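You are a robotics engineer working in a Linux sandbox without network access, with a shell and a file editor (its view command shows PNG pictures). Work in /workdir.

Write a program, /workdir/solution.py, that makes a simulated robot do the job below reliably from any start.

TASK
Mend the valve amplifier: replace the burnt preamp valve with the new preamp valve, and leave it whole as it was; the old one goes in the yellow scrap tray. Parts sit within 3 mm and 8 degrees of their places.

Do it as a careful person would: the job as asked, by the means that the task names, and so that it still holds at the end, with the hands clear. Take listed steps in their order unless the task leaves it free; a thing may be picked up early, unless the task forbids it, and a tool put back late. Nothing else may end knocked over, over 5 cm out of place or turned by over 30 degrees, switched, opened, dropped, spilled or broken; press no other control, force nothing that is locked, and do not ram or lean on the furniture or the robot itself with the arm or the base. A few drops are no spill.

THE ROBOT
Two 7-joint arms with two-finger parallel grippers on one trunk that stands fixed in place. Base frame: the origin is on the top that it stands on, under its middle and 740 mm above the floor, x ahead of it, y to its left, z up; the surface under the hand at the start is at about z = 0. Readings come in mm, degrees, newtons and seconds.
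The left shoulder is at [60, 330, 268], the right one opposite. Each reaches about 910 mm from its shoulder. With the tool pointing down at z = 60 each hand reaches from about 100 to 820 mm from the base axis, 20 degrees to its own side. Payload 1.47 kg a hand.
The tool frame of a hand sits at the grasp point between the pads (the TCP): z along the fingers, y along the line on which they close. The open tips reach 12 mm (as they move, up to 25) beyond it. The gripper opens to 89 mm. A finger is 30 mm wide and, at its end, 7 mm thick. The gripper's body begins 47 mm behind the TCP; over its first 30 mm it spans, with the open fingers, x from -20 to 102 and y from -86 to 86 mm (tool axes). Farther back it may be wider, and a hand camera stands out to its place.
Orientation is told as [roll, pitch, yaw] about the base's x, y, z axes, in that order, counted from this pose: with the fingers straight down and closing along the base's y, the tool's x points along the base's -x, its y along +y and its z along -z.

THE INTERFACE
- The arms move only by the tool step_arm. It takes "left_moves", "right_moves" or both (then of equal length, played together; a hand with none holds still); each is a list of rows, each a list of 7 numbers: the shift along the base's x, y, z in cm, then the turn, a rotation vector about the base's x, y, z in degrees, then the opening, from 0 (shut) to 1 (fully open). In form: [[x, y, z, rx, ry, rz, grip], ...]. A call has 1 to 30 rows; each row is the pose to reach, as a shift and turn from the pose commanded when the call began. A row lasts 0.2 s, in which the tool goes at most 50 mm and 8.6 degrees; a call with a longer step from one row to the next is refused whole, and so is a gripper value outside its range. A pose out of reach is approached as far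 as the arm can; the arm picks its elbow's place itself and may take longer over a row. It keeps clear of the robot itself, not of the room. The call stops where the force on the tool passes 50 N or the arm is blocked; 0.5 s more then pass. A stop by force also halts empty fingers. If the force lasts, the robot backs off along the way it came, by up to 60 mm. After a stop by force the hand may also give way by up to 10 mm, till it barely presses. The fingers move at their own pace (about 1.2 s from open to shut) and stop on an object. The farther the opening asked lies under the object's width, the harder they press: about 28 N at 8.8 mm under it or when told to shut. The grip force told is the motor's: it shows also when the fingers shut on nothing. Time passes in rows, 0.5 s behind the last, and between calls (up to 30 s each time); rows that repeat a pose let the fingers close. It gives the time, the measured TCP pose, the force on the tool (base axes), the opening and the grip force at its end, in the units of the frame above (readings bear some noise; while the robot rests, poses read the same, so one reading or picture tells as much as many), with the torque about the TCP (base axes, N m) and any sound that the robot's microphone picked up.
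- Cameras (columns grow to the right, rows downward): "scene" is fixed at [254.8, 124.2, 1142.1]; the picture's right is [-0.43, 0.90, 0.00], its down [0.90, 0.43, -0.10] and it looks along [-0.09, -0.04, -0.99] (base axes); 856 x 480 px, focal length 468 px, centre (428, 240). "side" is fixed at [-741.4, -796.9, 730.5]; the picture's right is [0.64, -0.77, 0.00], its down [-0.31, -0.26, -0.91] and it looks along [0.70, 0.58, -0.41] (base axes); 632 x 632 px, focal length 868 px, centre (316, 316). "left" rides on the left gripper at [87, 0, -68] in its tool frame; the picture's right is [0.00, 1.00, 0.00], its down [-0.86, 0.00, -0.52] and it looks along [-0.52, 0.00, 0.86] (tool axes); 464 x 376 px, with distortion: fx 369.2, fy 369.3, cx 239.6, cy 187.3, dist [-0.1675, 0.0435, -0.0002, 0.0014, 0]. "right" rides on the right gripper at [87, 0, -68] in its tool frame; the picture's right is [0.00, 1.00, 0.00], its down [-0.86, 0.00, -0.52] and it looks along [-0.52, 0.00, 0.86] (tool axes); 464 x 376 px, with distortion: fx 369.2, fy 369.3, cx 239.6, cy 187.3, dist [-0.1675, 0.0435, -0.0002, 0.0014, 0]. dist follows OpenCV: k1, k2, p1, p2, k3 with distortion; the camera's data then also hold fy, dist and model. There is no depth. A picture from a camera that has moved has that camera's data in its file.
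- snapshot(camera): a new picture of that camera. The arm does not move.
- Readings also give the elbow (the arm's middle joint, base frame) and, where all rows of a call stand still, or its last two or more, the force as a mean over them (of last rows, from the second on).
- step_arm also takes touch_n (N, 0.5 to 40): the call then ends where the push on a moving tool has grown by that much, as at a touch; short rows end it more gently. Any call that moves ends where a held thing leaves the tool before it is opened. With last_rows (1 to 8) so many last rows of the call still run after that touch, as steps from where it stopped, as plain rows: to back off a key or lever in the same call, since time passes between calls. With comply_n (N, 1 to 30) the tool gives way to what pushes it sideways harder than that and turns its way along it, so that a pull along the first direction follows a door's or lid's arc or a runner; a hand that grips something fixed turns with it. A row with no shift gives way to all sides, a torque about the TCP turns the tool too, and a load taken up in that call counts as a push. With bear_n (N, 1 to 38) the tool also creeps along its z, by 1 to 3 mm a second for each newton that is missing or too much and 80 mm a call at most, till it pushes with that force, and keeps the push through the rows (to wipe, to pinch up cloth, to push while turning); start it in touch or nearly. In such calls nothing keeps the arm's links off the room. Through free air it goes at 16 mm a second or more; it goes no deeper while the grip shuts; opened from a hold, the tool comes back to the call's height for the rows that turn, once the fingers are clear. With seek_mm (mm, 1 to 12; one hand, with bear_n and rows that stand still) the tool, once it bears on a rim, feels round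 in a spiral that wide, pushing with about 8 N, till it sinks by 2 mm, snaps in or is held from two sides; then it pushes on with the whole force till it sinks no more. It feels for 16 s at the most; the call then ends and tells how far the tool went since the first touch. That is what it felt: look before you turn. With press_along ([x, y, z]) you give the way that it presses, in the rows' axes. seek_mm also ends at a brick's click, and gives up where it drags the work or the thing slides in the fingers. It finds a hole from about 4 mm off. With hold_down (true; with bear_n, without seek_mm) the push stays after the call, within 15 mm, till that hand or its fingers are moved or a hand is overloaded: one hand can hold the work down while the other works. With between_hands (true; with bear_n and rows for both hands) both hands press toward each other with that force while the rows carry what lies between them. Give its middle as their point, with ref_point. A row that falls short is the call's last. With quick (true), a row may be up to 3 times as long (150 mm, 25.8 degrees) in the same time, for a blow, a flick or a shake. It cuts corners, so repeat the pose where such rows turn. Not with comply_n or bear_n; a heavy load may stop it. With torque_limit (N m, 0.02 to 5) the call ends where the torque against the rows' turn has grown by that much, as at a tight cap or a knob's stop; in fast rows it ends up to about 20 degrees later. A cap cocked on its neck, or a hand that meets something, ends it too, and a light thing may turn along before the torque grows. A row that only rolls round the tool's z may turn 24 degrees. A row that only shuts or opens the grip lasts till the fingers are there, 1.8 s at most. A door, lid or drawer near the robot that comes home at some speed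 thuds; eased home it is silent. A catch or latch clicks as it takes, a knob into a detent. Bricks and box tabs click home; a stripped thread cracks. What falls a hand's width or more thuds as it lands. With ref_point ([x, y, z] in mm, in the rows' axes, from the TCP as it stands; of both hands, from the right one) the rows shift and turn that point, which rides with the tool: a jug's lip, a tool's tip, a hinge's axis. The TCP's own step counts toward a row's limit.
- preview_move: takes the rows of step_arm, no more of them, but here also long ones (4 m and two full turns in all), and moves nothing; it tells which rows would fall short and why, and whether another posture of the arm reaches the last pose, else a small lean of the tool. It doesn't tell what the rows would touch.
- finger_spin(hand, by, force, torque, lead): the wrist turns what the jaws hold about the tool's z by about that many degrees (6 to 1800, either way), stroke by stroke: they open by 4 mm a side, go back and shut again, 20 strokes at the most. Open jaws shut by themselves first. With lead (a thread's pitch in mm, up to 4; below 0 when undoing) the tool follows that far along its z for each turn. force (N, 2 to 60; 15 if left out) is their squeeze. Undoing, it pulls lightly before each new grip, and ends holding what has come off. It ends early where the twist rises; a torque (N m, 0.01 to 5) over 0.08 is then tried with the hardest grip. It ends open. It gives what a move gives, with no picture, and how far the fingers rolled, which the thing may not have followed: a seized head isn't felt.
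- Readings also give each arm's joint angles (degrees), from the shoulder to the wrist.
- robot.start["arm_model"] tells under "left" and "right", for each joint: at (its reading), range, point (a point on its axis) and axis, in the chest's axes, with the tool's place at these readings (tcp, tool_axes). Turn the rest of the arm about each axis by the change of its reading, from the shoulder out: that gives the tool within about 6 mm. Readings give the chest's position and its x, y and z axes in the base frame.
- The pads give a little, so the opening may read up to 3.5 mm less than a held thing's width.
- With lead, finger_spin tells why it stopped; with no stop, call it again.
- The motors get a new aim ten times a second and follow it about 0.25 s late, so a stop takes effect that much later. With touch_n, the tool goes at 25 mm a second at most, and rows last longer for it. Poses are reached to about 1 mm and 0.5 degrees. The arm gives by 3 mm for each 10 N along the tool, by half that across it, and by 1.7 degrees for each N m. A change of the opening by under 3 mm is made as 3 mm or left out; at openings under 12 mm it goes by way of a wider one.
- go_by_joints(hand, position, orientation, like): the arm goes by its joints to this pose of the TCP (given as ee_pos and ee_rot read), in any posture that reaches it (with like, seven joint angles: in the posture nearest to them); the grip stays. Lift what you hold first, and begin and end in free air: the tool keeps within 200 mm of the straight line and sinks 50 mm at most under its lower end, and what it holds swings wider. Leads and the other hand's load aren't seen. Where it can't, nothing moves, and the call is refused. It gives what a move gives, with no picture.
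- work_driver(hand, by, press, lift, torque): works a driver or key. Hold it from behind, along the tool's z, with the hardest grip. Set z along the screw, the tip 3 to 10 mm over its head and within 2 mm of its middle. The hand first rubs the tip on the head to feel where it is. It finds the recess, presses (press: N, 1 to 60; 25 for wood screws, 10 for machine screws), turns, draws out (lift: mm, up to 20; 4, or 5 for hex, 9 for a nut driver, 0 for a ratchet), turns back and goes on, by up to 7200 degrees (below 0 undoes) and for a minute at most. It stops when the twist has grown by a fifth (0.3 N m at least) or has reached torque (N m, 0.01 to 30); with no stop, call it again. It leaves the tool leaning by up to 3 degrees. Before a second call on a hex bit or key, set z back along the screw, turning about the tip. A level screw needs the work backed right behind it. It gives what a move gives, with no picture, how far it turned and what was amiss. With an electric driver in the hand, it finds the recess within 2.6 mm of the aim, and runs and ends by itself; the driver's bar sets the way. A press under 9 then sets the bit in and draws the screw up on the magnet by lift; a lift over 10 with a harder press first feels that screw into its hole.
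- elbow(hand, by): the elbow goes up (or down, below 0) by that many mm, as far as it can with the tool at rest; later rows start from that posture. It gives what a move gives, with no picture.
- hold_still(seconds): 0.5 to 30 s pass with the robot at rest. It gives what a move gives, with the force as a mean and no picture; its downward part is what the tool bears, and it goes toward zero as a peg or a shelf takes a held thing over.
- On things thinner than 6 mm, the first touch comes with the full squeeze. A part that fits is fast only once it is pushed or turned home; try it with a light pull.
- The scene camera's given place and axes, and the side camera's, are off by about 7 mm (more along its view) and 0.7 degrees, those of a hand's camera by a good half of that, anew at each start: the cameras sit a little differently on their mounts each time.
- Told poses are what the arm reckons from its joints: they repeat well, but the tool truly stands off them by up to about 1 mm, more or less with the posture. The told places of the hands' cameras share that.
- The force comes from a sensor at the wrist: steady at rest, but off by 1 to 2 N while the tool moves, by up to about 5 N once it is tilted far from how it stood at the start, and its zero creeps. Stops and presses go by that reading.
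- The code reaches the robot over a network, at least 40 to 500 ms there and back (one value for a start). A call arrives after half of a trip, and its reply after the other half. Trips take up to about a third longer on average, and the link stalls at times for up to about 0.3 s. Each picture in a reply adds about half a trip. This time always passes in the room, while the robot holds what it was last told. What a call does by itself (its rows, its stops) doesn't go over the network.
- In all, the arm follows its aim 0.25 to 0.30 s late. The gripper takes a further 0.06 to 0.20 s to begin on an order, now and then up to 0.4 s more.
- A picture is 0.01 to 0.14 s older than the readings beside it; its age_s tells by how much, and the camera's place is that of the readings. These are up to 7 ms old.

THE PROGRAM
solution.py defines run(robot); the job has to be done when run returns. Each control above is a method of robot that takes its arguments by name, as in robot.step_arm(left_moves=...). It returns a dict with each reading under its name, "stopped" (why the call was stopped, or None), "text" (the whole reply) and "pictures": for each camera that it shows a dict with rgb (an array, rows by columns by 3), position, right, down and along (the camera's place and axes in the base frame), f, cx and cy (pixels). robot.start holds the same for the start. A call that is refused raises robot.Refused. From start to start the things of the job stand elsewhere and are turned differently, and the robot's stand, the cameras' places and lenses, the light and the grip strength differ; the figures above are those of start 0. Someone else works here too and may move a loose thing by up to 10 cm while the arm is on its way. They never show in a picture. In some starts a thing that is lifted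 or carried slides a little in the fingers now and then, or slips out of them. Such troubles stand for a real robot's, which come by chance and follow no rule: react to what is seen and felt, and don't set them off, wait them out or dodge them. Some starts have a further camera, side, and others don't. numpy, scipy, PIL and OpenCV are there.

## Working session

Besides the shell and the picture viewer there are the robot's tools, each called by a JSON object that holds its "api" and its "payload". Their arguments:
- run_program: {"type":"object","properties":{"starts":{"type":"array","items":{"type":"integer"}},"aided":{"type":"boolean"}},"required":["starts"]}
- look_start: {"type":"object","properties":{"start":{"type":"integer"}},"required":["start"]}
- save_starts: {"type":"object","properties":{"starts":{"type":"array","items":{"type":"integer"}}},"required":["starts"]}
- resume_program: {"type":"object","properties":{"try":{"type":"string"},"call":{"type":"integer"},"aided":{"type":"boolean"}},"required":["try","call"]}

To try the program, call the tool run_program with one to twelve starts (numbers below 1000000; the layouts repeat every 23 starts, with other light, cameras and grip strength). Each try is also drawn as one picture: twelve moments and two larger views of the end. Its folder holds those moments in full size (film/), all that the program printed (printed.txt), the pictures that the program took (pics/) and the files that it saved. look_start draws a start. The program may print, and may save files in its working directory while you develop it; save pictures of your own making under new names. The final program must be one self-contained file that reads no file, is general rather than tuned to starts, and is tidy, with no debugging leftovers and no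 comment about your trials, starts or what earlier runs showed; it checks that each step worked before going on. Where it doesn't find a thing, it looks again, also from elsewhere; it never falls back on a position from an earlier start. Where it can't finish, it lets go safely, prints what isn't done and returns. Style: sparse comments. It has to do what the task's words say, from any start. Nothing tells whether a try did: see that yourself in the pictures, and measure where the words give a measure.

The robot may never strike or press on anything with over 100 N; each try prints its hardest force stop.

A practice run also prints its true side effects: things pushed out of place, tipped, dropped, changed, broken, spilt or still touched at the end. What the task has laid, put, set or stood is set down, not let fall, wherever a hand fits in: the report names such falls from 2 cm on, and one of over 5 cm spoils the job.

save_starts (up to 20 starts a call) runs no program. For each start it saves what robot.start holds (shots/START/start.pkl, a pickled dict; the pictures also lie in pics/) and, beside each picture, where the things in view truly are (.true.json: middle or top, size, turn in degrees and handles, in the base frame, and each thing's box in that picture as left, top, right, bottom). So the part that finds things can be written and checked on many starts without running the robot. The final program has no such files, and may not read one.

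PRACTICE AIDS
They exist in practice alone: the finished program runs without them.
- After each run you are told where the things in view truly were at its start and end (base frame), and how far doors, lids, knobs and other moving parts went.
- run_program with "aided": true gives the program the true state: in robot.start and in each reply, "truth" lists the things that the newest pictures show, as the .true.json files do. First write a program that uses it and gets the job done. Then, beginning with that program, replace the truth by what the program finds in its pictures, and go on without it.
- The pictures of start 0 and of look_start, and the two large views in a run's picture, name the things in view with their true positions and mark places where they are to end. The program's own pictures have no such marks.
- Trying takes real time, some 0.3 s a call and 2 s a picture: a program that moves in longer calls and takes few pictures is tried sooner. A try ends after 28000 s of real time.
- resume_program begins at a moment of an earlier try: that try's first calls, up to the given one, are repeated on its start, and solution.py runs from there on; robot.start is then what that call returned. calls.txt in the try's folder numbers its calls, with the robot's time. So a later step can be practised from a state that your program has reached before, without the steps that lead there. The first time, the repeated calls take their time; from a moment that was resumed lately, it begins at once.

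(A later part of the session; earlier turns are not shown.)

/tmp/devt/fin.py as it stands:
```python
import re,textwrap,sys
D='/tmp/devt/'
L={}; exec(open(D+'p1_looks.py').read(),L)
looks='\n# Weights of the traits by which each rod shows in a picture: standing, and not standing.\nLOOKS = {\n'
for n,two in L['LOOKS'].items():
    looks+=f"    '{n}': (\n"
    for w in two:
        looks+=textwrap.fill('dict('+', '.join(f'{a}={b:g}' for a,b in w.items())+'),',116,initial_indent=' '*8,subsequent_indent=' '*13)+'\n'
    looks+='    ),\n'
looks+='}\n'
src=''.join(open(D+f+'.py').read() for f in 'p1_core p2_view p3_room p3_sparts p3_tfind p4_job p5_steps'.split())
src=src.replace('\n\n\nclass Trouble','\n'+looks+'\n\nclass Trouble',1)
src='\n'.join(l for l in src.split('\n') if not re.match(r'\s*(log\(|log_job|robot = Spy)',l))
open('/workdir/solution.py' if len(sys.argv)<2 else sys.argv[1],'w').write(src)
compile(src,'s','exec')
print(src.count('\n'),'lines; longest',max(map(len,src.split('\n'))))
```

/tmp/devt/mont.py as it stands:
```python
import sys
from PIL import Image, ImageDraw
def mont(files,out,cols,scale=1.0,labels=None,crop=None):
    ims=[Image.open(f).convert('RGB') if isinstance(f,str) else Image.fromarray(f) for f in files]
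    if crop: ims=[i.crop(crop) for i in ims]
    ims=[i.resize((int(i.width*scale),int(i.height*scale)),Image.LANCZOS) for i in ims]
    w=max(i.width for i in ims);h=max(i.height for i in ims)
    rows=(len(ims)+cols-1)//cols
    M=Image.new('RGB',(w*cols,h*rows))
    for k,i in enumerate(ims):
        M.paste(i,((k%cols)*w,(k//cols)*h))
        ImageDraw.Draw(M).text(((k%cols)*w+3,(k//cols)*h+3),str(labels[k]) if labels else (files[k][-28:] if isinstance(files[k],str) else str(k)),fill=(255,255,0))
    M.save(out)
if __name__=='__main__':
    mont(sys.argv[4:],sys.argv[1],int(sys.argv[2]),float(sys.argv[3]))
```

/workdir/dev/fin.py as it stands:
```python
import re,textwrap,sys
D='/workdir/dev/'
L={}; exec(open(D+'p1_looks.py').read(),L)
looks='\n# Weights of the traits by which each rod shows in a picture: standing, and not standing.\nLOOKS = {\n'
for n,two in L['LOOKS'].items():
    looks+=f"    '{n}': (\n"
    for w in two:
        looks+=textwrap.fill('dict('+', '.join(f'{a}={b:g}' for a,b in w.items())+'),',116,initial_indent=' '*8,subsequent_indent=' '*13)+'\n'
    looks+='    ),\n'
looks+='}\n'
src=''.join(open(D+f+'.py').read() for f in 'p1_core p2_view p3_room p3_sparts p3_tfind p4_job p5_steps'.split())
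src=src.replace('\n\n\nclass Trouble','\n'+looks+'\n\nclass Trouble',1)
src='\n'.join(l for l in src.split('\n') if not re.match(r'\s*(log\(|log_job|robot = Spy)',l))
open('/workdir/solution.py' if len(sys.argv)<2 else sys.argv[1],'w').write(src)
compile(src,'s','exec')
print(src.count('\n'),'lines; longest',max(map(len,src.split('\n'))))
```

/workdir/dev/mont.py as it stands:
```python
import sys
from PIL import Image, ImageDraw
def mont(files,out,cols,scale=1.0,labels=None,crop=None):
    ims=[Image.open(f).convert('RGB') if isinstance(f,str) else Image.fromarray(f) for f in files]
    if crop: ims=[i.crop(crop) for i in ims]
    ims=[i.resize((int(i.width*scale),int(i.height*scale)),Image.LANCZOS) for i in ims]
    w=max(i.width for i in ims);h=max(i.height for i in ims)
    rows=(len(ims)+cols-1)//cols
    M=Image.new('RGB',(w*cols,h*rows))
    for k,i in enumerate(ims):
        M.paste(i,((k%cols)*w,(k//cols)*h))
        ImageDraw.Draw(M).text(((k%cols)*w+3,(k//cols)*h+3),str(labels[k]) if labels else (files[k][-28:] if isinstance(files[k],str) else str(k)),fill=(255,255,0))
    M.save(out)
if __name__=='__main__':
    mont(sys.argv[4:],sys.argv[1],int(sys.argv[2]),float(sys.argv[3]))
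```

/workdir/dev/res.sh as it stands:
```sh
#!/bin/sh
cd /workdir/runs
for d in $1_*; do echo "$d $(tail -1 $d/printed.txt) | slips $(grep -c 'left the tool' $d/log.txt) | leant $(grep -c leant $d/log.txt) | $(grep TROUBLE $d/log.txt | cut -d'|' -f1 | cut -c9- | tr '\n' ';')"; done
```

```bash
cd /workdir/dev; python3 fin.py; python3 -m pyflakes ../solution.py 2>&1 | head; grep -n "log\b\|Spy\|truth\|open(" ../solution.py; awk 'length>125{print FILENAME": "FNR": "length}' ../solution.py | wc -l; awk 'length>125{print FNR": "$0}' ../solution.py | cut -c1-170; mkdir -p old/h; cp p*.py old/h/
```

```text
1478 lines; longest 136
python3.13: No module named pyflakes
308:    logs = np.log(np.float32(rgb) + 10)
15
446:         lean.top = np.max([ndimage.minimum_filter(top, 11 if name == 'leaflet' else 3) for name, top in self.things.items()], 0)
534:         blocks = [(self.BACK, 0, self.HALF, DECK), (-48, 19, (9, 36), 45), (71.5, 80, (23, 36), 119), (72, -88, (21, 27), 112)]
575:         return [(0, 50, flat([62, 0, 37]), flat.R @ tool(0, 60))] + [(600 - 90 * T[1, 0] - p[1] / 4, 4, p, T) for p, T in tabs]
641:         return [(0, self.width, self.pose([0, 0, 20]) - 21.5 * T[:, 2], T) for T in (tool(yaw, -46) for yaw in range(0, 360, 15))]
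747:             light = probe(np.repeat([down - .05, down + .05], 9), np.tile(np.linspace(-.6, .6, 9), 2), 0)[..., 0].reshape(-1, 2, 9)
768:             red = probe(np.repeat([.6, .8], 11), np.tile(np.linspace(-1.25, 1.25, 11), 2), 0)[..., 2].reshape(-1, 2, 11).mean(1)
771:                          pins=comb(1.13) * sideways, comb_cap=comb(-.14) * sideways, busy_pins=probe(1.13, three, 0)[..., 1] * sideways,
772:                          busy_pip=(pip[:, :1, 1] - pip[:, 1:, 1]) * sideways, busy_beyond=probe(1.37, three, 0)[..., 1] * sideways,
785:                          streak=np.tanh((body[..., 0].reshape(-1, 3, 3).max(2) - inner['side'][..., 0].mean(1)[:, None]) / .5))
792:         return {name: sum(traits[name] * seen for traits, seen in found) / np.maximum(count, 1) for name in found[0][0]}, count
798:         score = np.where(tilt == 0, *(sum(weight * traits.get(name, 1) for name, weight in looks.items()) for looks in self.rod.looks))
814:             seen = [sample(view.clear, view.pixel(heads)) * self.room.in_sight(view.eye, heads + 4 * UP) for view in self.views]
1000:                     cost += surcharge + abs(wrist - now) / 400 + 50 * (abs(wrist) > 165) + 30 * np.log1p(6 * (overlap > 0).sum())
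1112:                 if self.fits(p, T, hull, self.room) and not (steep and (abs(wrist) < 80 or wide.depth(arm.forearm(p, T)) > 0)):
1118:                 if steep and not (self.travel(p + UP * 230, tool(swing_twist(T)[1])) and self.travel(p + UP * 200, T, then=p)):
```

{"api": "run_program", "payload": {"starts": [1000,1001,1002,1003,1004,1005,1006,1007,1008,1009,1010,1011], "aided": false}}

```text
start 1000: the program ran to its end; ended at 371 s after 232 calls; force stops 0; side effects: none; picture: runs/047_start1000/film.png
truly, at the start (base frame, mm): new preamp valve middle [159.0, -254.0, 39.0], turned 90.0 degrees; power valve middle [135.0, 20.0, 100.0], turned -90.0 degrees; rectifier valve middle [135.0, -36.0, 96.0], turned -90.0 degrees; valve shield middle [135.0, 76.0, 89.0], turned -90.0 degrees; valve cage middle [135.0, 20.0, 115.0], turned -90.0 degrees; yellow scrap tray top [265.0, -332.0, 4.0], turned 90.0 degrees; amplifier leaflet middle [451.0, 173.0, 133.0], turned -104.0 degrees; valve amplifier middle [158.0, 20.0, 59.0], turned -90.0 degrees; blue mini plug middle [374.0, -222.0, 5.0], turned 90.0 degrees; blue mini plug middle [374.0, -152.0, 5.0], turned 90.0 degrees; blue mini plug middle [374.0, -258.0, 5.0], turned 90.0 degrees; blue mini plug middle [374.0, -188.0, 5.0], turned 90.0 degrees; blue mini plug middle [374.0, -292.0, 5.0], turned 90.0 degrees; yellow scrap tray middle [265.0, -332.0, 13.0], turned -90.0 degrees; blue mini plug middle [374.0, -328.0, 5.0], turned 90.0 degrees; blue harness lead middle [449.0, -169.0, 2.0]
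truly, at the end (base frame, mm): power valve middle [135.0, 20.0, 100.0], turned -90.0 degrees; rectifier valve middle [135.0, -36.0, 96.0], turned -90.0 degrees; valve shield middle [135.0, 76.0, 89.0], turned -96.0 degrees; valve cage middle [135.0, 20.0, 115.0], turned 90.0 degrees; burnt preamp valve middle [266.0, -334.0, 31.0], turned -60.0 degrees; yellow scrap tray top [265.0, -332.0, 4.0], turned 90.0 degrees; valve amplifier middle [158.0, 20.0, 59.0], turned -90.0 degrees; spare valve board middle [124.0, -209.0, 11.0], turned -83.0 degrees; amplifier leaflet middle [451.0, 173.0, 133.0], turned -104.0 degrees; blue mini plug middle [374.0, -152.0, 5.0], turned 90.0 degrees; blue mini plug middle [374.0, -188.0, 5.0], turned 90.0 degrees
Trouble: the arm was stopped on its way.
The amplifier is mended.

start 1001: the program ran to its end; ended at 291 s after 183 calls; force stops 0; side effects: none; picture: runs/047_start1001/film.png
truly, at the start (base frame, mm): new preamp valve middle [143.0, -159.0, 27.0], turned 72.0 degrees; valve shield middle [135.0, 76.0, 89.0], turned -90.0 degrees; valve cage middle [135.0, 20.0, 115.0], turned -90.0 degrees; yellow scrap tray top [265.0, -332.0, 4.0], turned 90.0 degrees; amplifier leaflet middle [447.0, 134.0, 133.0], turned -90.0 degrees; valve amplifier middle [158.0, 20.0, 59.0], turned -90.0 degrees; blue mini plug middle [374.0, -152.0, 5.0], turned 90.0 degrees; blue mini plug middle [374.0, -188.0, 5.0], turned 90.0 degrees; blue harness lead middle [449.0, -169.0, 2.0]; blue mini plug middle [374.0, -222.0, 5.0], turned 90.0 degrees; blue mini plug middle [374.0, -258.0, 5.0], turned 90.0 degrees; blue mini plug middle [374.0, -292.0, 5.0], turned 90.0 degrees; yellow scrap tray middle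 [265.0, -332.0, 13.0], turned -90.0 degrees; blue mini plug middle [374.0, -328.0, 5.0], turned 90.0 degrees
truly, at the end (base frame, mm): new preamp valve middle [135.0, 76.0, 89.0], turned -89.0 degrees; valve shield middle [135.0, 76.0, 89.0], turned -92.0 degrees; valve cage middle [135.0, 20.0, 115.0], turned -90.0 degrees; burnt preamp valve middle [268.0, -333.0, 31.0], turned -92.0 degrees; yellow scrap tray top [265.0, -332.0, 4.0], turned 90.0 degrees; valve amplifier middle [158.0, 20.0, 59.0], turned -90.0 degrees; spare valve board middle [88.0, -187.0, 11.0], turned -88.0 degrees; amplifier leaflet middle [447.0, 134.0, 133.0], turned -90.0 degrees; blue mini plug middle [374.0, -152.0, 5.0], turned 90.0 degrees; blue mini plug middle [374.0, -188.0, 5.0], turned 90.0 degrees
The amplifier is mended.

start 1002: the program ran to its end; ended at 265 s after 159 calls; force stops 0; side effects: none; picture: runs/047_start1002/film.png
truly, at the start (base frame, mm): new preamp valve middle [120.0, -114.0, 39.0], turned -14.0 degrees; valve cage middle [135.0, 70.0, 115.0], turned -90.0 degrees; yellow scrap tray top [265.0, -282.0, 4.0], turned 90.0 degrees; amplifier leaflet middle [458.0, 160.0, 133.0], turned -72.0 degrees; valve amplifier middle [158.0, 70.0, 59.0], turned -90.0 degrees; blue mini plug middle [374.0, -172.0, 5.0], turned 90.0 degrees; blue mini plug middle [374.0, -138.0, 5.0], turned 90.0 degrees; blue mini plug middle [374.0, -208.0, 5.0], turned 90.0 degrees; blue mini plug middle [374.0, -102.0, 5.0], turned 90.0 degrees; blue mini plug middle [374.0, -242.0, 5.0], turned 90.0 degrees
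truly, at the end (base frame, mm): new preamp valve middle [135.0, 126.0, 89.0], turned -89.0 degrees; valve cage middle [135.0, 70.0, 115.0], turned -90.0 degrees; burnt preamp valve middle [267.0, -282.0, 31.0], turned -88.0 degrees; yellow scrap tray top [265.0, -282.0, 4.0], turned 90.0 degrees; valve amplifier middle [158.0, 70.0, 59.0], turned -90.0 degrees; spare valve board middle [95.0, -155.0, 11.0], turned -86.0 degrees; amplifier leaflet middle [458.0, 160.0, 133.0], turned -72.0 degrees; blue mini plug middle [374.0, -102.0, 5.0], turned 90.0 degrees; blue mini plug middle [374.0, -138.0, 5.0], turned 90.0 degrees
The amplifier is mended.

start 1003: the program ran to its end; ended at 297 s after 181 calls; force stops 0; side effects: none; picture: runs/047_start1003/film.png
truly, at the start (base frame, mm): new preamp valve middle [117.0, -235.0, 39.0], turned 1.0 degrees; power valve middle [135.0, 20.0, 100.0], turned -90.0 degrees; rectifier valve middle [135.0, -36.0, 96.0], turned -90.0 degrees; valve shield middle [135.0, 76.0, 89.0], turned -90.0 degrees; valve cage middle [135.0, 20.0, 115.0], turned -90.0 degrees; yellow scrap tray top [265.0, -332.0, 4.0], turned 90.0 degrees; amplifier leaflet middle [447.0, 83.0, 133.0], turned -87.0 degrees; valve amplifier middle [158.0, 20.0, 59.0], turned -90.0 degrees; blue mini plug middle [374.0, -152.0, 5.0], turned 90.0 degrees; blue harness lead middle [449.0, -169.0, 2.0]; blue mini plug middle [374.0, -188.0, 5.0], turned 90.0 degrees; blue mini plug middle [374.0, -222.0, 5.0], turned 90.0 degrees; blue harness lead middle [449.0, -239.0, 2.0]; blue mini plug middle [374.0, -258.0, 5.0], turned 90.0 degrees; blue mini plug middle [374.0, -292.0, 5.0], turned 90.0 degrees; yellow scrap tray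 middle [265.0, -332.0, 13.0], turned -90.0 degrees
truly, at the end (base frame, mm): new preamp valve middle [135.0, 76.0, 89.0], turned -90.0 degrees; power valve middle [135.0, 20.0, 100.0], turned -90.0 degrees; rectifier valve middle [135.0, -36.0, 96.0], turned -90.0 degrees; valve shield middle [135.0, 76.0, 89.0], turned -93.0 degrees; valve cage middle [135.0, 20.0, 115.0], turned -90.0 degrees; burnt preamp valve middle [267.0, -334.0, 31.0], turned -102.0 degrees; yellow scrap tray top [265.0, -332.0, 4.0], turned 90.0 degrees; valve amplifier middle [158.0, 20.0, 59.0], turned -90.0 degrees; spare valve board middle [113.0, -206.0, 11.0], turned -97.0 degrees; amplifier leaflet middle [447.0, 83.0, 133.0], turned -87.0 degrees; blue mini plug middle [374.0, -152.0, 5.0], turned 90.0 degrees; blue mini plug middle [374.0, -188.0, 5.0], turned 90.0 degrees
The amplifier is mended.

start 1004: the program ran to its end; ended at 238 s after 153 calls; force stops 0; side effects: none; picture: runs/047_start1004/film.png
truly, at the start (base frame, mm): new preamp valve middle [104.0, -179.0, 39.0], turned -86.0 degrees; valve cage middle [135.0, 20.0, 115.0], turned -90.0 degrees; yellow scrap tray top [265.0, -332.0, 4.0], turned 90.0 degrees; amplifier leaflet middle [466.0, 103.0, 133.0], turned -92.0 degrees
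truly, at the end (base frame, mm): new preamp valve middle [135.0, 76.0, 89.0], turned -89.0 degrees; valve cage middle [135.0, 20.0, 115.0], turned -90.0 degrees; burnt preamp valve middle [268.0, -333.0, 31.0], turned -89.0 degrees; yellow scrap tray top [265.0, -332.0, 4.0], turned 90.0 degrees; valve amplifier middle [158.0, 20.0, 59.0], turned -90.0 degrees; spare valve board middle [109.0, -214.0, 11.0], turned -80.0 degrees; amplifier leaflet middle [466.0, 103.0, 133.0], turned -92.0 degrees; blue mini plug middle [374.0, -152.0, 5.0], turned 90.0 degrees; blue mini plug middle [374.0, -188.0, 5.0], turned 90.0 degrees
The amplifier is mended.

start 1005: the program ran to its end; ended at 328 s after 182 calls; force stops 0; side effects: none; picture: runs/047_start1005/film.png
truly, at the start (base frame, mm): new preamp valve middle [156.0, -268.0, 27.0], turned -16.0 degrees; valve cage middle [135.0, 20.0, 115.0], turned -90.0 degrees; yellow scrap tray top [265.0, -332.0, 4.0], turned 90.0 degrees; amplifier leaflet middle [456.0, 192.0, 133.0], turned -95.0 degrees; valve amplifier middle [158.0, 20.0, 59.0], turned -90.0 degrees; blue mini plug middle [374.0, -328.0, 5.0], turned 90.0 degrees; blue mini plug middle [374.0, -152.0, 5.0], turned 90.0 degrees; blue mini plug middle [374.0, -292.0, 5.0], turned 90.0 degrees; blue harness lead middle [449.0, -310.0, 2.0]; yellow scrap tray middle [265.0, -332.0, 13.0], turned -90.0 degrees; blue harness lead middle [449.0, -170.0, 2.0]; blue mini plug middle [374.0, -258.0, 5.0], turned 90.0 degrees; blue mini plug middle [374.0, -188.0, 5.0], turned 90.0 degrees; blue mini plug middle [374.0, -222.0, 5.0], turned 90.0 degrees; blue harness lead middle [449.0, -240.0, 2.0]
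truly, at the end (base frame, mm): new preamp valve middle [135.0, 76.0, 89.0], turned -88.0 degrees; valve cage middle [135.0, 20.0, 115.0], turned -90.0 degrees; burnt preamp valve middle [268.0, -333.0, 31.0], turned -88.0 degrees; yellow scrap tray top [265.0, -332.0, 4.0], turned 90.0 degrees; valve amplifier middle [158.0, 20.0, 59.0], turned -90.0 degrees; spare valve board middle [100.0, -210.0, 11.0], turned -90.0 degrees; amplifier leaflet middle [456.0, 192.0, 133.0], turned -95.0 degrees; blue mini plug middle [374.0, -152.0, 5.0], turned 90.0 degrees; blue mini plug middle [374.0, -188.0, 5.0], turned 90.0 degrees
The amplifier is mended.

start 1006: the program ran to its end; ended at 296 s after 183 calls; force stops 0; side effects: none; picture: runs/047_start1006/film.png
truly, at the start (base frame, mm): new preamp valve middle [131.0, -238.0, 39.0], turned 111.0 degrees; rectifier valve middle [135.0, -36.0, 96.0], turned -90.0 degrees; valve cage middle [135.0, 20.0, 115.0], turned -90.0 degrees; yellow scrap tray top [265.0, -332.0, 4.0], turned 90.0 degrees; amplifier leaflet middle [445.0, 134.0, 133.0], turned -94.0 degrees; blue mini plug middle [374.0, -292.0, 5.0], turned 90.0 degrees; blue mini plug middle [374.0, -328.0, 5.0], turned 90.0 degrees; blue mini plug middle [374.0, -258.0, 5.0], turned 90.0 degrees; blue mini plug middle [374.0, -222.0, 5.0], turned 90.0 degrees; yellow scrap tray middle [265.0, -332.0, 13.0], turned -90.0 degrees; valve amplifier middle [158.0, 20.0, 59.0], turned -90.0 degrees; blue harness lead middle [449.0, -309.0, 2.0]; blue mini plug middle [374.0, -188.0, 5.0], turned 90.0 degrees; blue harness lead middle [449.0, -239.0, 2.0]; blue mini plug middle [374.0, -152.0, 5.0], turned 90.0 degrees; blue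 harness lead middle [449.0, -169.0, 2.0]
truly, at the end (base frame, mm): new preamp valve middle [135.0, 76.0, 89.0], turned -89.0 degrees; rectifier valve middle [135.0, -36.0, 96.0], turned -90.0 degrees; valve cage middle [135.0, 20.0, 115.0], turned -90.0 degrees; burnt preamp valve middle [267.0, -333.0, 31.0], turned -88.0 degrees; yellow scrap tray top [265.0, -332.0, 4.0], turned 90.0 degrees; valve amplifier middle [158.0, 20.0, 59.0], turned -90.0 degrees; spare valve board middle [116.0, -203.0, 11.0], turned -80.0 degrees; amplifier leaflet middle [445.0, 134.0, 133.0], turned -94.0 degrees; blue mini plug middle [374.0, -152.0, 5.0], turned 90.0 degrees; blue mini plug middle [374.0, -188.0, 5.0], turned 90.0 degrees
The amplifier is mended.

start 1007: the program ran to its end; ended at 429 s after 249 calls; force stops 0; side effects: none; picture: runs/047_start1007/film.png
truly, at the start (base frame, mm): new preamp valve middle [35.0, -217.0, 10.0], turned 95.0 degrees; valve cage middle [135.0, 20.0, 115.0], turned -90.0 degrees; yellow scrap tray top [265.0, -332.0, 4.0], turned 90.0 degrees; amplifier leaflet middle [447.0, 123.0, 133.0], turned -94.0 degrees; blue mini plug middle [374.0, -328.0, 5.0], turned 90.0 degrees; blue mini plug middle [374.0, -292.0, 5.0], turned 90.0 degrees; yellow scrap tray middle [265.0, -332.0, 13.0], turned -90.0 degrees; blue mini plug middle [374.0, -258.0, 5.0], turned 90.0 degrees; blue mini plug middle [374.0, -222.0, 5.0], turned 90.0 degrees; blue harness lead middle [449.0, -309.0, 2.0]; blue mini plug middle [374.0, -152.0, 5.0], turned 90.0 degrees; blue harness lead middle [449.0, -169.0, 2.0]; blue mini plug middle [374.0, -188.0, 5.0], turned 90.0 degrees; blue harness lead middle [449.0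, -239.0, 2.0]; valve amplifier middle [158.0, 20.0, 59.0], turned -90.0 degrees; spare valve board middle [126.0, -211.0, 11.0], turned -80.0 degrees
truly, at the end (base frame, mm): new preamp valve middle [135.0, 76.0, 89.0], turned -89.0 degrees; valve cage middle [135.0, 20.0, 115.0], turned -90.0 degrees; burnt preamp valve middle [267.0, -333.0, 31.0], turned -99.0 degrees; yellow scrap tray top [265.0, -332.0, 4.0], turned 90.0 degrees; valve amplifier middle [158.0, 20.0, 59.0], turned -90.0 degrees; spare valve board middle [126.0, -211.0, 11.0], turned -80.0 degrees; amplifier leaflet middle [447.0, 123.0, 133.0], turned -94.0 degrees; blue mini plug middle [374.0, -152.0, 5.0], turned 90.0 degrees; blue mini plug middle [374.0, -188.0, 5.0], turned 90.0 degrees
Trouble: the cage did not come up.
The amplifier is mended.

start 1008: the program ran to its end; ended at 377 s after 192 calls; force stops 0; side effects: none; picture: runs/047_start1008/film.png
truly, at the start (base frame, mm): new preamp valve middle [195.0, -240.0, 10.0], turned 97.0 degrees; power valve middle [135.0, 20.0, 100.0], turned -90.0 degrees; rectifier valve middle [135.0, -36.0, 96.0], turned -90.0 degrees; valve shield middle [135.0, 76.0, 89.0], turned -90.0 degrees; valve cage middle [135.0, 20.0, 115.0], turned -90.0 degrees; yellow scrap tray top [265.0, -332.0, 4.0], turned 90.0 degrees; amplifier leaflet middle [443.0, 84.0, 133.0], turned -87.0 degrees; blue mini plug middle [374.0, -222.0, 5.0], turned 90.0 degrees; blue mini plug middle [374.0, -258.0, 5.0], turned 90.0 degrees; blue mini plug middle [374.0, -188.0, 5.0], turned 90.0 degrees; blue mini plug middle [374.0, -292.0, 5.0], turned 90.0 degrees; blue mini plug middle [374.0, -152.0, 5.0], turned 90.0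 degrees; yellow scrap tray middle [265.0, -332.0, 13.0], turned -90.0 degrees; blue mini plug middle [374.0, -328.0, 5.0], turned 90.0 degrees; blue harness lead middle [449.0, -239.0, 2.0]; blue harness lead middle [449.0, -169.0, 2.0]
truly, at the end (base frame, mm): new preamp valve middle [135.0, 76.0, 89.0], turned -90.0 degrees; power valve middle [135.0, 20.0, 100.0], turned -90.0 degrees; rectifier valve middle [135.0, -36.0, 96.0], turned -90.0 degrees; valve shield middle [135.0, 76.0, 89.0], turned -92.0 degrees; valve cage middle [135.0, 20.0, 115.0], turned -90.0 degrees; burnt preamp valve middle [264.0, -330.0, 31.0], turned -92.0 degrees; yellow scrap tray top [265.0, -332.0, 4.0], turned 90.0 degrees; valve amplifier middle [158.0, 20.0, 59.0], turned -90.0 degrees; amplifier leaflet middle [443.0, 84.0, 133.0], turned -87.0 degrees; spare valve board middle [102.0, -213.0, 11.0], turned -91.0 degrees; blue mini plug middle [374.0, -152.0, 5.0], turned 90.0 degrees; blue mini plug middle [374.0, -188.0, 5.0], turned 90.0 degrees
The amplifier is mended.

start 1009: the program ran to its end; ended at 330 s after 181 calls; force stops 0; side effects: none; picture: runs/047_start1009/film.png
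truly, at the start (base frame, mm): new preamp valve middle [108.0, -210.0, 27.0], turned 6.0 degrees; valve cage middle [135.0, 70.0, 115.0], turned -90.0 degrees; yellow scrap tray top [265.0, -282.0, 4.0], turned 90.0 degrees; amplifier leaflet middle [444.0, 186.0, 133.0], turned -93.0 degrees; blue mini plug middle [374.0, -138.0, 5.0], turned 90.0 degrees; blue mini plug middle [374.0, -102.0, 5.0], turned 90.0 degrees; blue mini plug middle [374.0, -172.0, 5.0], turned 90.0 degrees; blue mini plug middle [374.0, -208.0, 5.0], turned 90.0 degrees; blue harness lead middle [449.0, -120.0, 2.0]; blue harness lead middle [449.0, -190.0, 2.0]; blue mini plug middle [374.0, -242.0, 5.0], turned 90.0 degrees; valve amplifier middle [158.0, 70.0, 59.0], turned -90.0 degrees; blue mini plug middle [374.0, -278.0, 5.0], turned 90.0 degrees; blue harness lead middle [449.0, -260.0, 2.0]; yellow scrap tray middle [265.0, -282.0, 13.0], turned -90.0 degrees; spare valve board middle [116.0, -149.0, 11.0], turned -98.0 degrees
truly, at the end (base frame, mm): new preamp valve middle [135.0, 126.0, 89.0], turned -89.0 degrees; valve cage middle [135.0, 70.0, 115.0], turned -90.0 degrees; burnt preamp valve middle [267.0, -282.0, 31.0], turned -88.0 degrees; yellow scrap tray top [265.0, -282.0, 4.0], turned 90.0 degrees; valve amplifier middle [158.0, 70.0, 59.0], turned -90.0 degrees; spare valve board middle [116.0, -149.0, 11.0], turned -98.0 degrees; amplifier leaflet middle [444.0, 186.0, 133.0], turned -93.0 degrees; blue mini plug middle [374.0, -102.0, 5.0], turned 90.0 degrees; blue mini plug middle [374.0, -138.0, 5.0], turned 90.0 degrees
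The amplifier is mended.

start 1010: the program ran to its end; ended at 271 s after 157 calls; force stops 0; side effects: none; picture: runs/047_start1010/film.png
truly, at the start (base frame, mm): new preamp valve middle [146.0, -201.0, 39.0], turned 45.0 degrees; power valve middle [135.0, 20.0, 100.0], turned -90.0 degrees; rectifier valve middle [135.0, -36.0, 96.0], turned -90.0 degrees; valve shield middle [135.0, 76.0, 89.0], turned -90.0 degrees; valve cage middle [135.0, 20.0, 115.0], turned -90.0 degrees; yellow scrap tray top [265.0, -332.0, 4.0], turned 90.0 degrees; blue mini plug middle [374.0, -292.0, 5.0], turned 90.0 degrees; blue mini plug middle [374.0, -258.0, 5.0], turned 90.0 degrees; blue mini plug middle [374.0, -328.0, 5.0], turned 90.0 degrees; blue mini plug middle [374.0, -222.0, 5.0], turned 90.0 degrees; amplifier leaflet middle [464.0, 131.0, 133.0], turned -85.0 degrees; blue mini plug middle [374.0, -188.0, 5.0], turned 90.0 degrees; blue harness lead middle [449.0, -309.0, 2.0]; blue harness lead middle [449.0, -239.0, 2.0]; yellow scrap tray middle [265.0, -332.0, 13.0], turned -90.0 degrees; blue mini plug middle [374.0, -152.0, 5.0], turned 90.0 degrees
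truly, at the end (base frame, mm): new preamp valve middle [135.0, 76.0, 89.0], turned -89.0 degrees; power valve middle [135.0, 20.0, 100.0], turned -90.0 degrees; rectifier valve middle [135.0, -36.0, 96.0], turned -90.0 degrees; valve shield middle [135.0, 76.0, 89.0], turned -93.0 degrees; valve cage middle [135.0, 20.0, 115.0], turned -90.0 degrees; burnt preamp valve middle [267.0, -333.0, 31.0], turned -73.0 degrees; yellow scrap tray top [265.0, -332.0, 4.0], turned 90.0 degrees; valve amplifier middle [158.0, 20.0, 59.0], turned -90.0 degrees; spare valve board middle [110.0, -197.0, 11.0], turned -89.0 degrees; amplifier leaflet middle [464.0, 131.0, 133.0], turned -85.0 degrees; blue mini plug middle [374.0, -188.0, 5.0], turned 90.0 degrees
The amplifier is mended.

start 1011: the program ran to its end; ended at 315 s after 187 calls; force stops 0; side effects: none; picture: runs/047_start1011/film.png
truly, at the start (base frame, mm): new preamp valve middle [156.0, -260.0, 39.0], turned 83.0 degrees; power valve middle [135.0, 20.0, 100.0], turned -90.0 degrees; rectifier valve middle [135.0, -36.0, 96.0], turned -90.0 degrees; valve cage middle [135.0, 20.0, 115.0], turned -90.0 degrees; yellow scrap tray top [265.0, -332.0, 4.0], turned 90.0 degrees; amplifier leaflet middle [459.0, 124.0, 133.0], turned -87.0 degrees; blue mini plug middle [374.0, -152.0, 5.0], turned 90.0 degrees; blue harness lead middle [449.0, -170.0, 2.0]; yellow scrap tray middle [265.0, -332.0, 13.0], turned -90.0 degrees; blue mini plug middle [374.0, -188.0, 5.0], turned 90.0 degrees; blue mini plug middle [374.0, -258.0, 5.0], turned 90.0 degrees; blue mini plug middle [374.0, -292.0, 5.0], turned 90.0 degrees; blue mini plug middle [374.0, -222.0, 5.0], turned 90.0 degrees
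truly, at the end (base frame, mm): new preamp valve middle [135.0, 76.0, 89.0], turned -91.0 degrees; power valve middle [135.0, 20.0, 100.0], turned -90.0 degrees; rectifier valve middle [135.0, -36.0, 96.0], turned -90.0 degrees; valve cage middle [135.0, 20.0, 115.0], turned -90.0 degrees; burnt preamp valve middle [266.0, -334.0, 31.0], turned -88.0 degrees; yellow scrap tray top [265.0, -332.0, 4.0], turned 90.0 degrees; valve amplifier middle [158.0, 20.0, 59.0], turned -90.0 degrees; spare valve board middle [130.0, -218.0, 11.0], turned -85.0 degrees; amplifier leaflet middle [459.0, 124.0, 133.0], turned -87.0 degrees; blue mini plug middle [374.0, -152.0, 5.0], turned 90.0 degrees; blue mini plug middle [374.0, -188.0, 5.0], turned 90.0 degrees
The amplifier is mended.
```

View /workdir/runs/047_start1000/film.png

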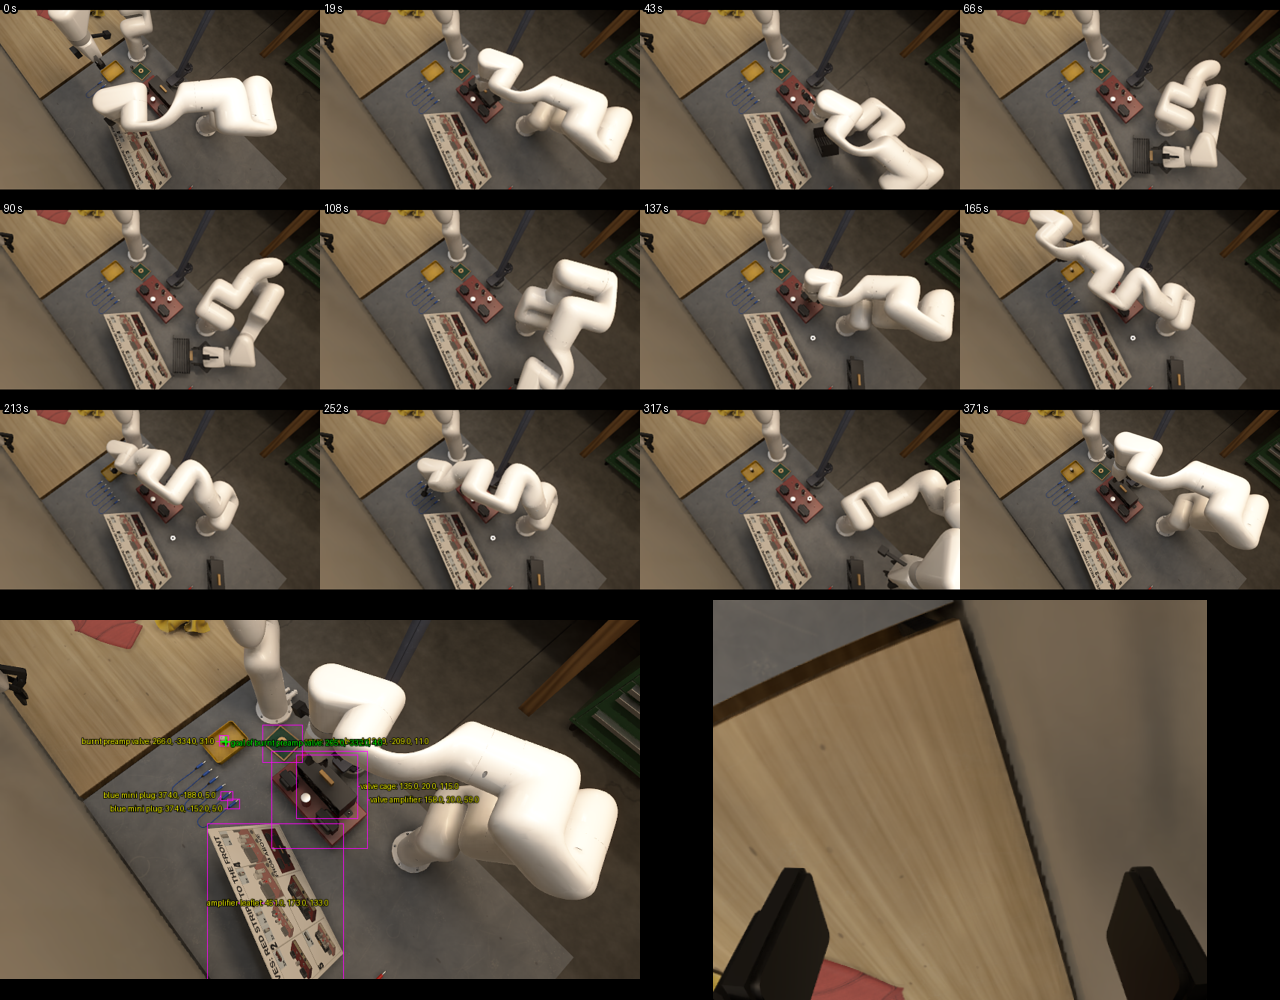

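```bash
cd /workdir/runs/047_start1000; ls . film; ls pics | grep png | tr '\n' ' '; grep -n -i "left the tool" calls.txt | cut -c1-300; tail -5 calls.txt | cut -c1-300
```

```text
.:
calls.txt
film
film.png
pics
printed.txt
solution.py

film:
00_0s.png
01_19s.png
02_43s.png
03_66s.png
04_90s.png
05_108s.png
06_137s.png
07_165s.png
08_213s.png
09_252s.png
10_317s.png
11_371s.png
000_left.png 000_right.png 000_scene.png 000_side.png 006_left.png 009_left.png 011_left.png 015_left.png 018_left.png 022_left.png 027_left.png 032_left.png 040_left.png 044_left.png 048_left.png 054_left.png 060_left.png 064_left.png 067_left.png 071_left.png 090_left.png 094_left.png 107_left.png 115_left.png 124_left.png 127_left.png 132_left.png 136_left.png 141_left.png 145_left.png 149_left.png 152_left.png 155_left.png 162_left.png 177_left.png 180_left.png 183_left.png 187_left.png 193_left.png 197_left.png 203_left.png 210_left.png 212_left.png 217_left.png 221_left.png 225_left.png 234_left.png 238_left.png 241_left.png 244_left.png 250_left.png 254_left.png 260_left.png 268_left.png 228 366.2 s step_arm
229 367.9 s step_arm
230 369.5 s step_arm
231 369.6 s snapshot
232 371.2 s step_arm
```

```bash
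cd /workdir/runs; for d in 0[234]*; do f=$d/log.txt; [ -f $f ] || continue; grep -q PLAN $f && continue; grep -q "def hook" $d/solution.py && continue; grep -A1 'left the tool' $f | grep TROUBLE | sed "s/^/$d $(tail -1 $d/printed.txt | cut -c1-8) /" | cut -c1-150; done; echo; for d in 0[234]*; do [ -f $d/log.txt ] && ! grep -q "def hook" $d/solution.py && echo $d; done | wc -l; cd ../dev; ./res.sh 045 | cut -c1-420
```

```text
024_start27 The ampl TROUBLE the cage did not come up | T [135.0, 70.0, 116.0] -90.0 0
024_start27 The ampl TROUBLE the cage did not come up | T [269.0, 519.0, 55.0] -91.0 0
025_start42 The ampl TROUBLE the cage did not come up | T [288.0, 485.0, 55.0] -90.0 0
025_start42 The ampl TROUBLE the arm was stopped on its way | T [262.0, 405.0, 55.0] -90.0 0
026_start46 The ampl TROUBLE the cage did not come up | T [135.0, 20.0, 116.0] -90.0 0
026_start54 The ampl TROUBLE the arm was stopped on its way | T [258.0, 390.0, 55.0] -90.0 0
027_start78 Not done TROUBLE the arm was stopped on its way | T [274.0, 199.0, 14.0] 25.0 89
027_start82 The ampl TROUBLE the cage did not come up | T [254.0, 531.0, 55.0] -90.0 0
031_start200 The ampl TROUBLE the cage did not come up | T [135.0, 20.0, 116.0] -90.0 0
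031_start200 The ampl TROUBLE the arm was stopped on its way | T [259.0, 383.0, 55.0] -90.0 0
031_start202 Not done TROUBLE the cage did not come up | T [290.0, 489.0, 55.0] -90.0 0
031_start202 Not done TROUBLE the cage did not come up | T [198.0, 487.0, 35.0] -89.0 93
031_start203 The ampl TROUBLE the cage did not come up | T [135.0, 20.0, 115.0] -90.0 0
031_start203 The ampl TROUBLE the cage did not come up | T [291.0, 489.0, 55.0] -90.0 0
031_start207 The ampl TROUBLE the arm was stopped on its way | T [283.0, 265.0, 13.0] -34.0 90
031_start210 The ampl TROUBLE the arm was stopped on its way | T [256.0, 531.0, 55.0] -90.0 0
033_start233 The ampl TROUBLE the arm was stopped on its way | T [259.0, 533.0, 55.0] -89.0 0
033_start234 The ampl TROUBLE the cage did not come up | T [135.0, 70.0, 116.0] -90.0 0
034_start244 The ampl TROUBLE the cage did not come up | T [135.0, 20.0, 116.0] -90.0 0
034_start258 The ampl TROUBLE the arm was stopped on its way | T [281.0, 452.0, 55.0] -90.0 0
035_start250 Not done TROUBLE the arm was stopped on its way | T [187.0, 436.0, 33.0] -88.0 90
035_start256 The ampl TROUBLE the arm was stopped on its way | T [259.0, 312.0, 13.0] -2.0 90
040_start268 Not done TROUBLE the arm was stopped on its way | T [312.0, 205.0, 13.0] -124.0 90
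046_start295 The ampl TROUBLE the cage did not come up | T [292.0, 481.0, 55.0] -88.0 0
046_start295 The ampl TROUBLE the cage did not come up | T [295.0, 481.0, 55.0] -89.0 0
046_start303 The ampl TROUBLE the cage did not come up | T [271.0, 515.0, 55.0] -91.0 0
046_start303 The ampl TROUBLE the arm was stopped on its way | T [279.0, 435.0, 55.0] -90.0 0
046_start305 The ampl TROUBLE the arm was stopped on its way | T [269.0, 474.0, 55.0] -89.0 0

122
045_start282 The amplifier is mended. | slips 0 | leant 0 | the arm was stopped on its way ;
045_start283 Not done: take the cage off, take the shield off, put the burnt valve in the scrap tray, fit the new valve, put the shield back, put the cage back. | slips 0 | leant 0 | the arm was stopped on its way ;the cage is nowhere to be seen standing or lying flat ;the cage is nowhere to be seen standing or lying flat ;the cage is nowhere to be seen standing or lying flat ;the cage is nowhere to be seen standing 
045_start284 Not done: take the cage off, take the shield off, put the burnt valve in the scrap tray, fit the new valve, put the shield back, put the cage back. | slips 0 | leant 0 | the arm was stopped on its way ;the cage is nowhere to be seen standing or lying flat ;the cage is nowhere to be seen standing or lying flat ;the cage is nowhere to be seen standing or lying flat ;the cage is nowhere to be seen standing 
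045_start285 The amplifier is mended. | slips 0 | leant 0 | the arm was stopped on its way ;
045_start286 The amplifier is mended. | slips 1 | leant 0 | the arm was stopped on its way ;the arm was stopped on its way ;
045_start287 Not done: take the cage off, take the shield off, put the burnt valve in the scrap tray, fit the new valve, put the shield back, put the cage back. | slips 1 | leant 0 | the arm was stopped on its way ;the arm was stopped on its way ;the cage is nowhere to be seen standing or lying flat ;the cage is nowhere to be seen standing or lying flat ;the cage is nowhere to be seen standing or lying flat ;the cage
045_start288 The amplifier is mended. | slips 0 | leant 0 | the arm was stopped on its way ;
045_start289 Not done: take the cage off, take the shield off, put the burnt valve in the scrap tray, fit the new valve, put the shield back, put the cage back. | slips 0 | leant 0 | the arm was stopped on its way ;the cage is out of reach ;the cage is out of reach ;the cage is out of reach ;the cage is out of reach ;the cage is out of reach ;
045_start290 Not done: put the cage back. | slips 0 | leant 0 | the arm was stopped on its way ;the cage is nowhere to be seen standing or lying flat ;the cage is nowhere to be seen standing or lying flat ;the cage is nowhere to be seen standing or lying flat ;the cage is nowhere to be seen standing or lying flat ;the cage is nowhere to be seen standing or lying flat ;
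045_start291 Not done: take the cage off, take the shield off, put the burnt valve in the scrap tray, fit the new valve, put the shield back, put the cage back. | slips 0 | leant 0 | the arm was stopped on its way ;the cage is nowhere to be seen standing or lying flat ;the cage is nowhere to be seen standing or lying flat ;the cage is nowhere to be seen standing or lying flat ;the cage is nowhere to be seen standing 
045_start292 The amplifier is mended. | slips 0 | leant 0 | the arm was stopped on its way ;
045_start293 Not done: take the cage off, take the shield off, put the burnt valve in the scrap tray, fit the new valve, put the shield back, put the cage back. | slips 0 | leant 0 | the arm was stopped on its way ;the amplifier is not to be seen;the amplifier is not to be seen;the amplifier is not to be seen;the amplifier is not to be seen;the amplifier is not to be seen;
```

```bash
cd /workdir/runs; for s in 286 287 289; do echo == $s; grep -n "DROP\|TROUBLE\|grasp\|left the tool\|refit cage 3" 045_start$s/log.txt | grep -v "\] 0\.[0-3]" | cut -c1-260 | head -24; done; cd ../dev; python3 - <<'E'
import cv2,glob,numpy as np
from mont import mont
ims=[]
for s in (283,284,286,287,289,290,291):
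    f=sorted(glob.glob(f'/workdir/runs/045_start{s}/film/*.png'))
    im=cv2.imread(f[-1])[...,::-1]; print(s,im.shape); ims.append(np.ascontiguousarray(im))
mont(ims,'/tmp/m1.png',3,.7)
E
```

```text
== 286
30:grasp 0.0 30 [134.72  69.58 176.  ] [ 0.    0.   90.07] 42.0
54:grasp 0.11 30 [252.13 534.37 115.8 ] [ 0.    0.   90.07] 42.0
66:DROP cage [241.3, 319.3, 259.5]
67:TROUBLE the arm was stopped on its way | T [323.0, 331.0, 33.0] -89.0 90
80:refit cage 3 [-0.13 -1.57 -0.   -0.   -0.   -4.51] 0.53 | T [323.0, 331.0, 33.0] -89.0 90
85:grasp 399.83 22 [266.46 440.79  56.  ] [  0.    -0.   -88.51] 42.0
100:refit cage 3 [-2.19 -0.86 -0.    0.   -0.   -0.71] 0.56 | T [323.0, 331.0, 33.0] -89.0 90
104:grasp 399.96 22 [267.83 441.09  56.  ] [  0.    -0.   -88.71] 42.0
111:86 step l t 163.2 [247.7, 485.7, 166.4] [0.1, -0.3, -88.7] F [0.0, 0.4, 0.2] M [-0.06, 0.01, 0.01] w 0.0 J [-38, -44, -1, 164, -1, 60, 52]  ['stopped in row 6 (left hand): the held thing left the tool; the commanded pose is now the measured one']
112:TROUBLE the arm was stopped on its way | T [309.0, 393.0, 33.0] -90.0 90
125:refit cage 3 [-1.7   0.57 -0.   -0.   -0.    1.38] 0.51 | T [309.0, 393.0, 33.0] -90.0 90
130:grasp 383.86 22 [257.01 505.34  56.  ] [  0.    -0.   -90.62] 42.0
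145:refit cage 3 [-1.16 -0.07 -0.    0.   -0.    1.53] 0.6 | T [309.0, 393.0, 33.0] -90.0 90
149:grasp 384.1 22 [257.25 504.41  56.  ] [  0.    -0.   -90.47] 42.0
171:refit cage 3 [ 0.04  0.38 -0.    0.   -0.    1.71] 0.61 | T [178.0, 639.0, 33.0] -90.0 90
177:grasp 0.5 68 [240.53 638.95  37.  ] [ 0.15 60.   -0.26] 42.0
192:refit cage 3 [-0.33  0.3  -0.    0.   -0.    1.56] 0.61 | T [178.0, 639.0, 33.0] -90.0 90
197:grasp 0.29 68 [240.16 638.85  37.  ] [ 0.23 60.   -0.4 ] 42.0
216:refit cage 3 [ 0.53  1.07  0.   -0.    0.    2.08] 0.79 | T [177.0, 639.0, 55.0] -90.0 0
226:grasp 0.41 30 [177.53 640.07 116.  ] [ 0.    0.   90.08] 42.0
== 287
30:grasp 0.0 30 [134.71  19.77 176.  ] [ 0.   -0.   89.99] 42.0
41:DROP cage [234.1, 309.1, 210.3]
42:TROUBLE the arm was stopped on its way | T [311.0, 287.0, 33.0] -90.0 90
55:refit cage 3 [-0.55 -0.57 -0.   -0.   -0.    1.69] 0.55 | T [311.0, 287.0, 33.0] -90.0 90
60:grasp 410.36 22 [257.55 398.62  56.  ] [  0.    -0.   -90.31] 42.0
76:refit cage 3 [-3.02 -1.76 -0.    0.   -0.   -2.47] 0.62 | T [311.0, 287.0, 33.0] -90.0 90
80:grasp 410.58 22 [258.39 398.53  56.  ] [  0.    -0.   -90.47] 42.0
87:64 step l t 103.6 [215.9, 476.3, 81.7] [0.1, -0.4, -90.5] F [-0.3, 0.0, -0.2] M [0.01, -0.03, 0.01] w 0.0 J [-22, -44, -29, 176, -27, 47, 64]  ['stopped in row 6 (left hand): the held thing left the tool; the commanded pose is now the measured one']
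88:TROUBLE the arm was stopped on its way | T [304.0, 315.0, 33.0] -90.0 90
133:TROUBLE the cage is nowhere to be seen standing or lying flat | T [304.0, 315.0, 33.0] -90.0 90
182:TROUBLE the cage is nowhere to be seen standing or lying flat | T [304.0, 315.0, 33.0] -90.0 90
226:TROUBLE the cage is nowhere to be seen standing or lying flat | T [304.0, 315.0, 33.0] -90.0 90
274:TROUBLE the cage is nowhere to be seen standing or lying flat | T [304.0, 315.0, 33.0] -90.0 90
== 289
30:grasp 0.01 30 [135.01  70.4  176.  ] [ 0.   -0.   90.01] 42.0
41:DROP cage [243.0, 321.8, 258.4]
42:TROUBLE the arm was stopped on its way | T [289.0, 239.0, 33.0] -72.0 90
55:refit cage 3 [ 0.15 -1.43 -0.   -0.   -0.    0.52] 0.51 | T [289.0, 239.0, 33.0] -72.0 90
82:TROUBLE the cage is out of reach | T [289.0, 239.0, 33.0] -72.0 90
95:refit cage 3 [-0.07 -1.91 -0.    0.   -0.    0.32] 0.57 | T [289.0, 239.0, 33.0] -72.0 90
122:TROUBLE the cage is out of reach | T [289.0, 239.0, 33.0] -72.0 90
135:refit cage 3 [-0.24 -0.92 -0.    0.   -0.    0.31] 0.59 | T [289.0, 239.0, 33.0] -72.0 90
162:TROUBLE the cage is out of reach | T [289.0, 239.0, 33.0] -72.0 90
175:refit cage 3 [-0.88 -2.02 -0.    0.   -0.    0.89] 0.46 | T [289.0, 239.0, 33.0] -72.0 90
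202:TROUBLE the cage is out of reach | T [289.0, 239.0, 33.0] -72.0 90
215:refit cage 3 [ 0.24 -1.63 -0.   -0.   -0.    0.46] 0.51 | T [289.0, 239.0, 33.0] -72.0 90
242:TROUBLE the cage is out of reach | T [289.0, 239.0, 33.0] -72.0 90
283 (400, 640, 3)
284 (400, 640, 3)
286 (400, 640, 3)
287 (400, 640, 3)
289 (400, 640, 3)
290 (400, 640, 3)
291 (400, 640, 3)
```

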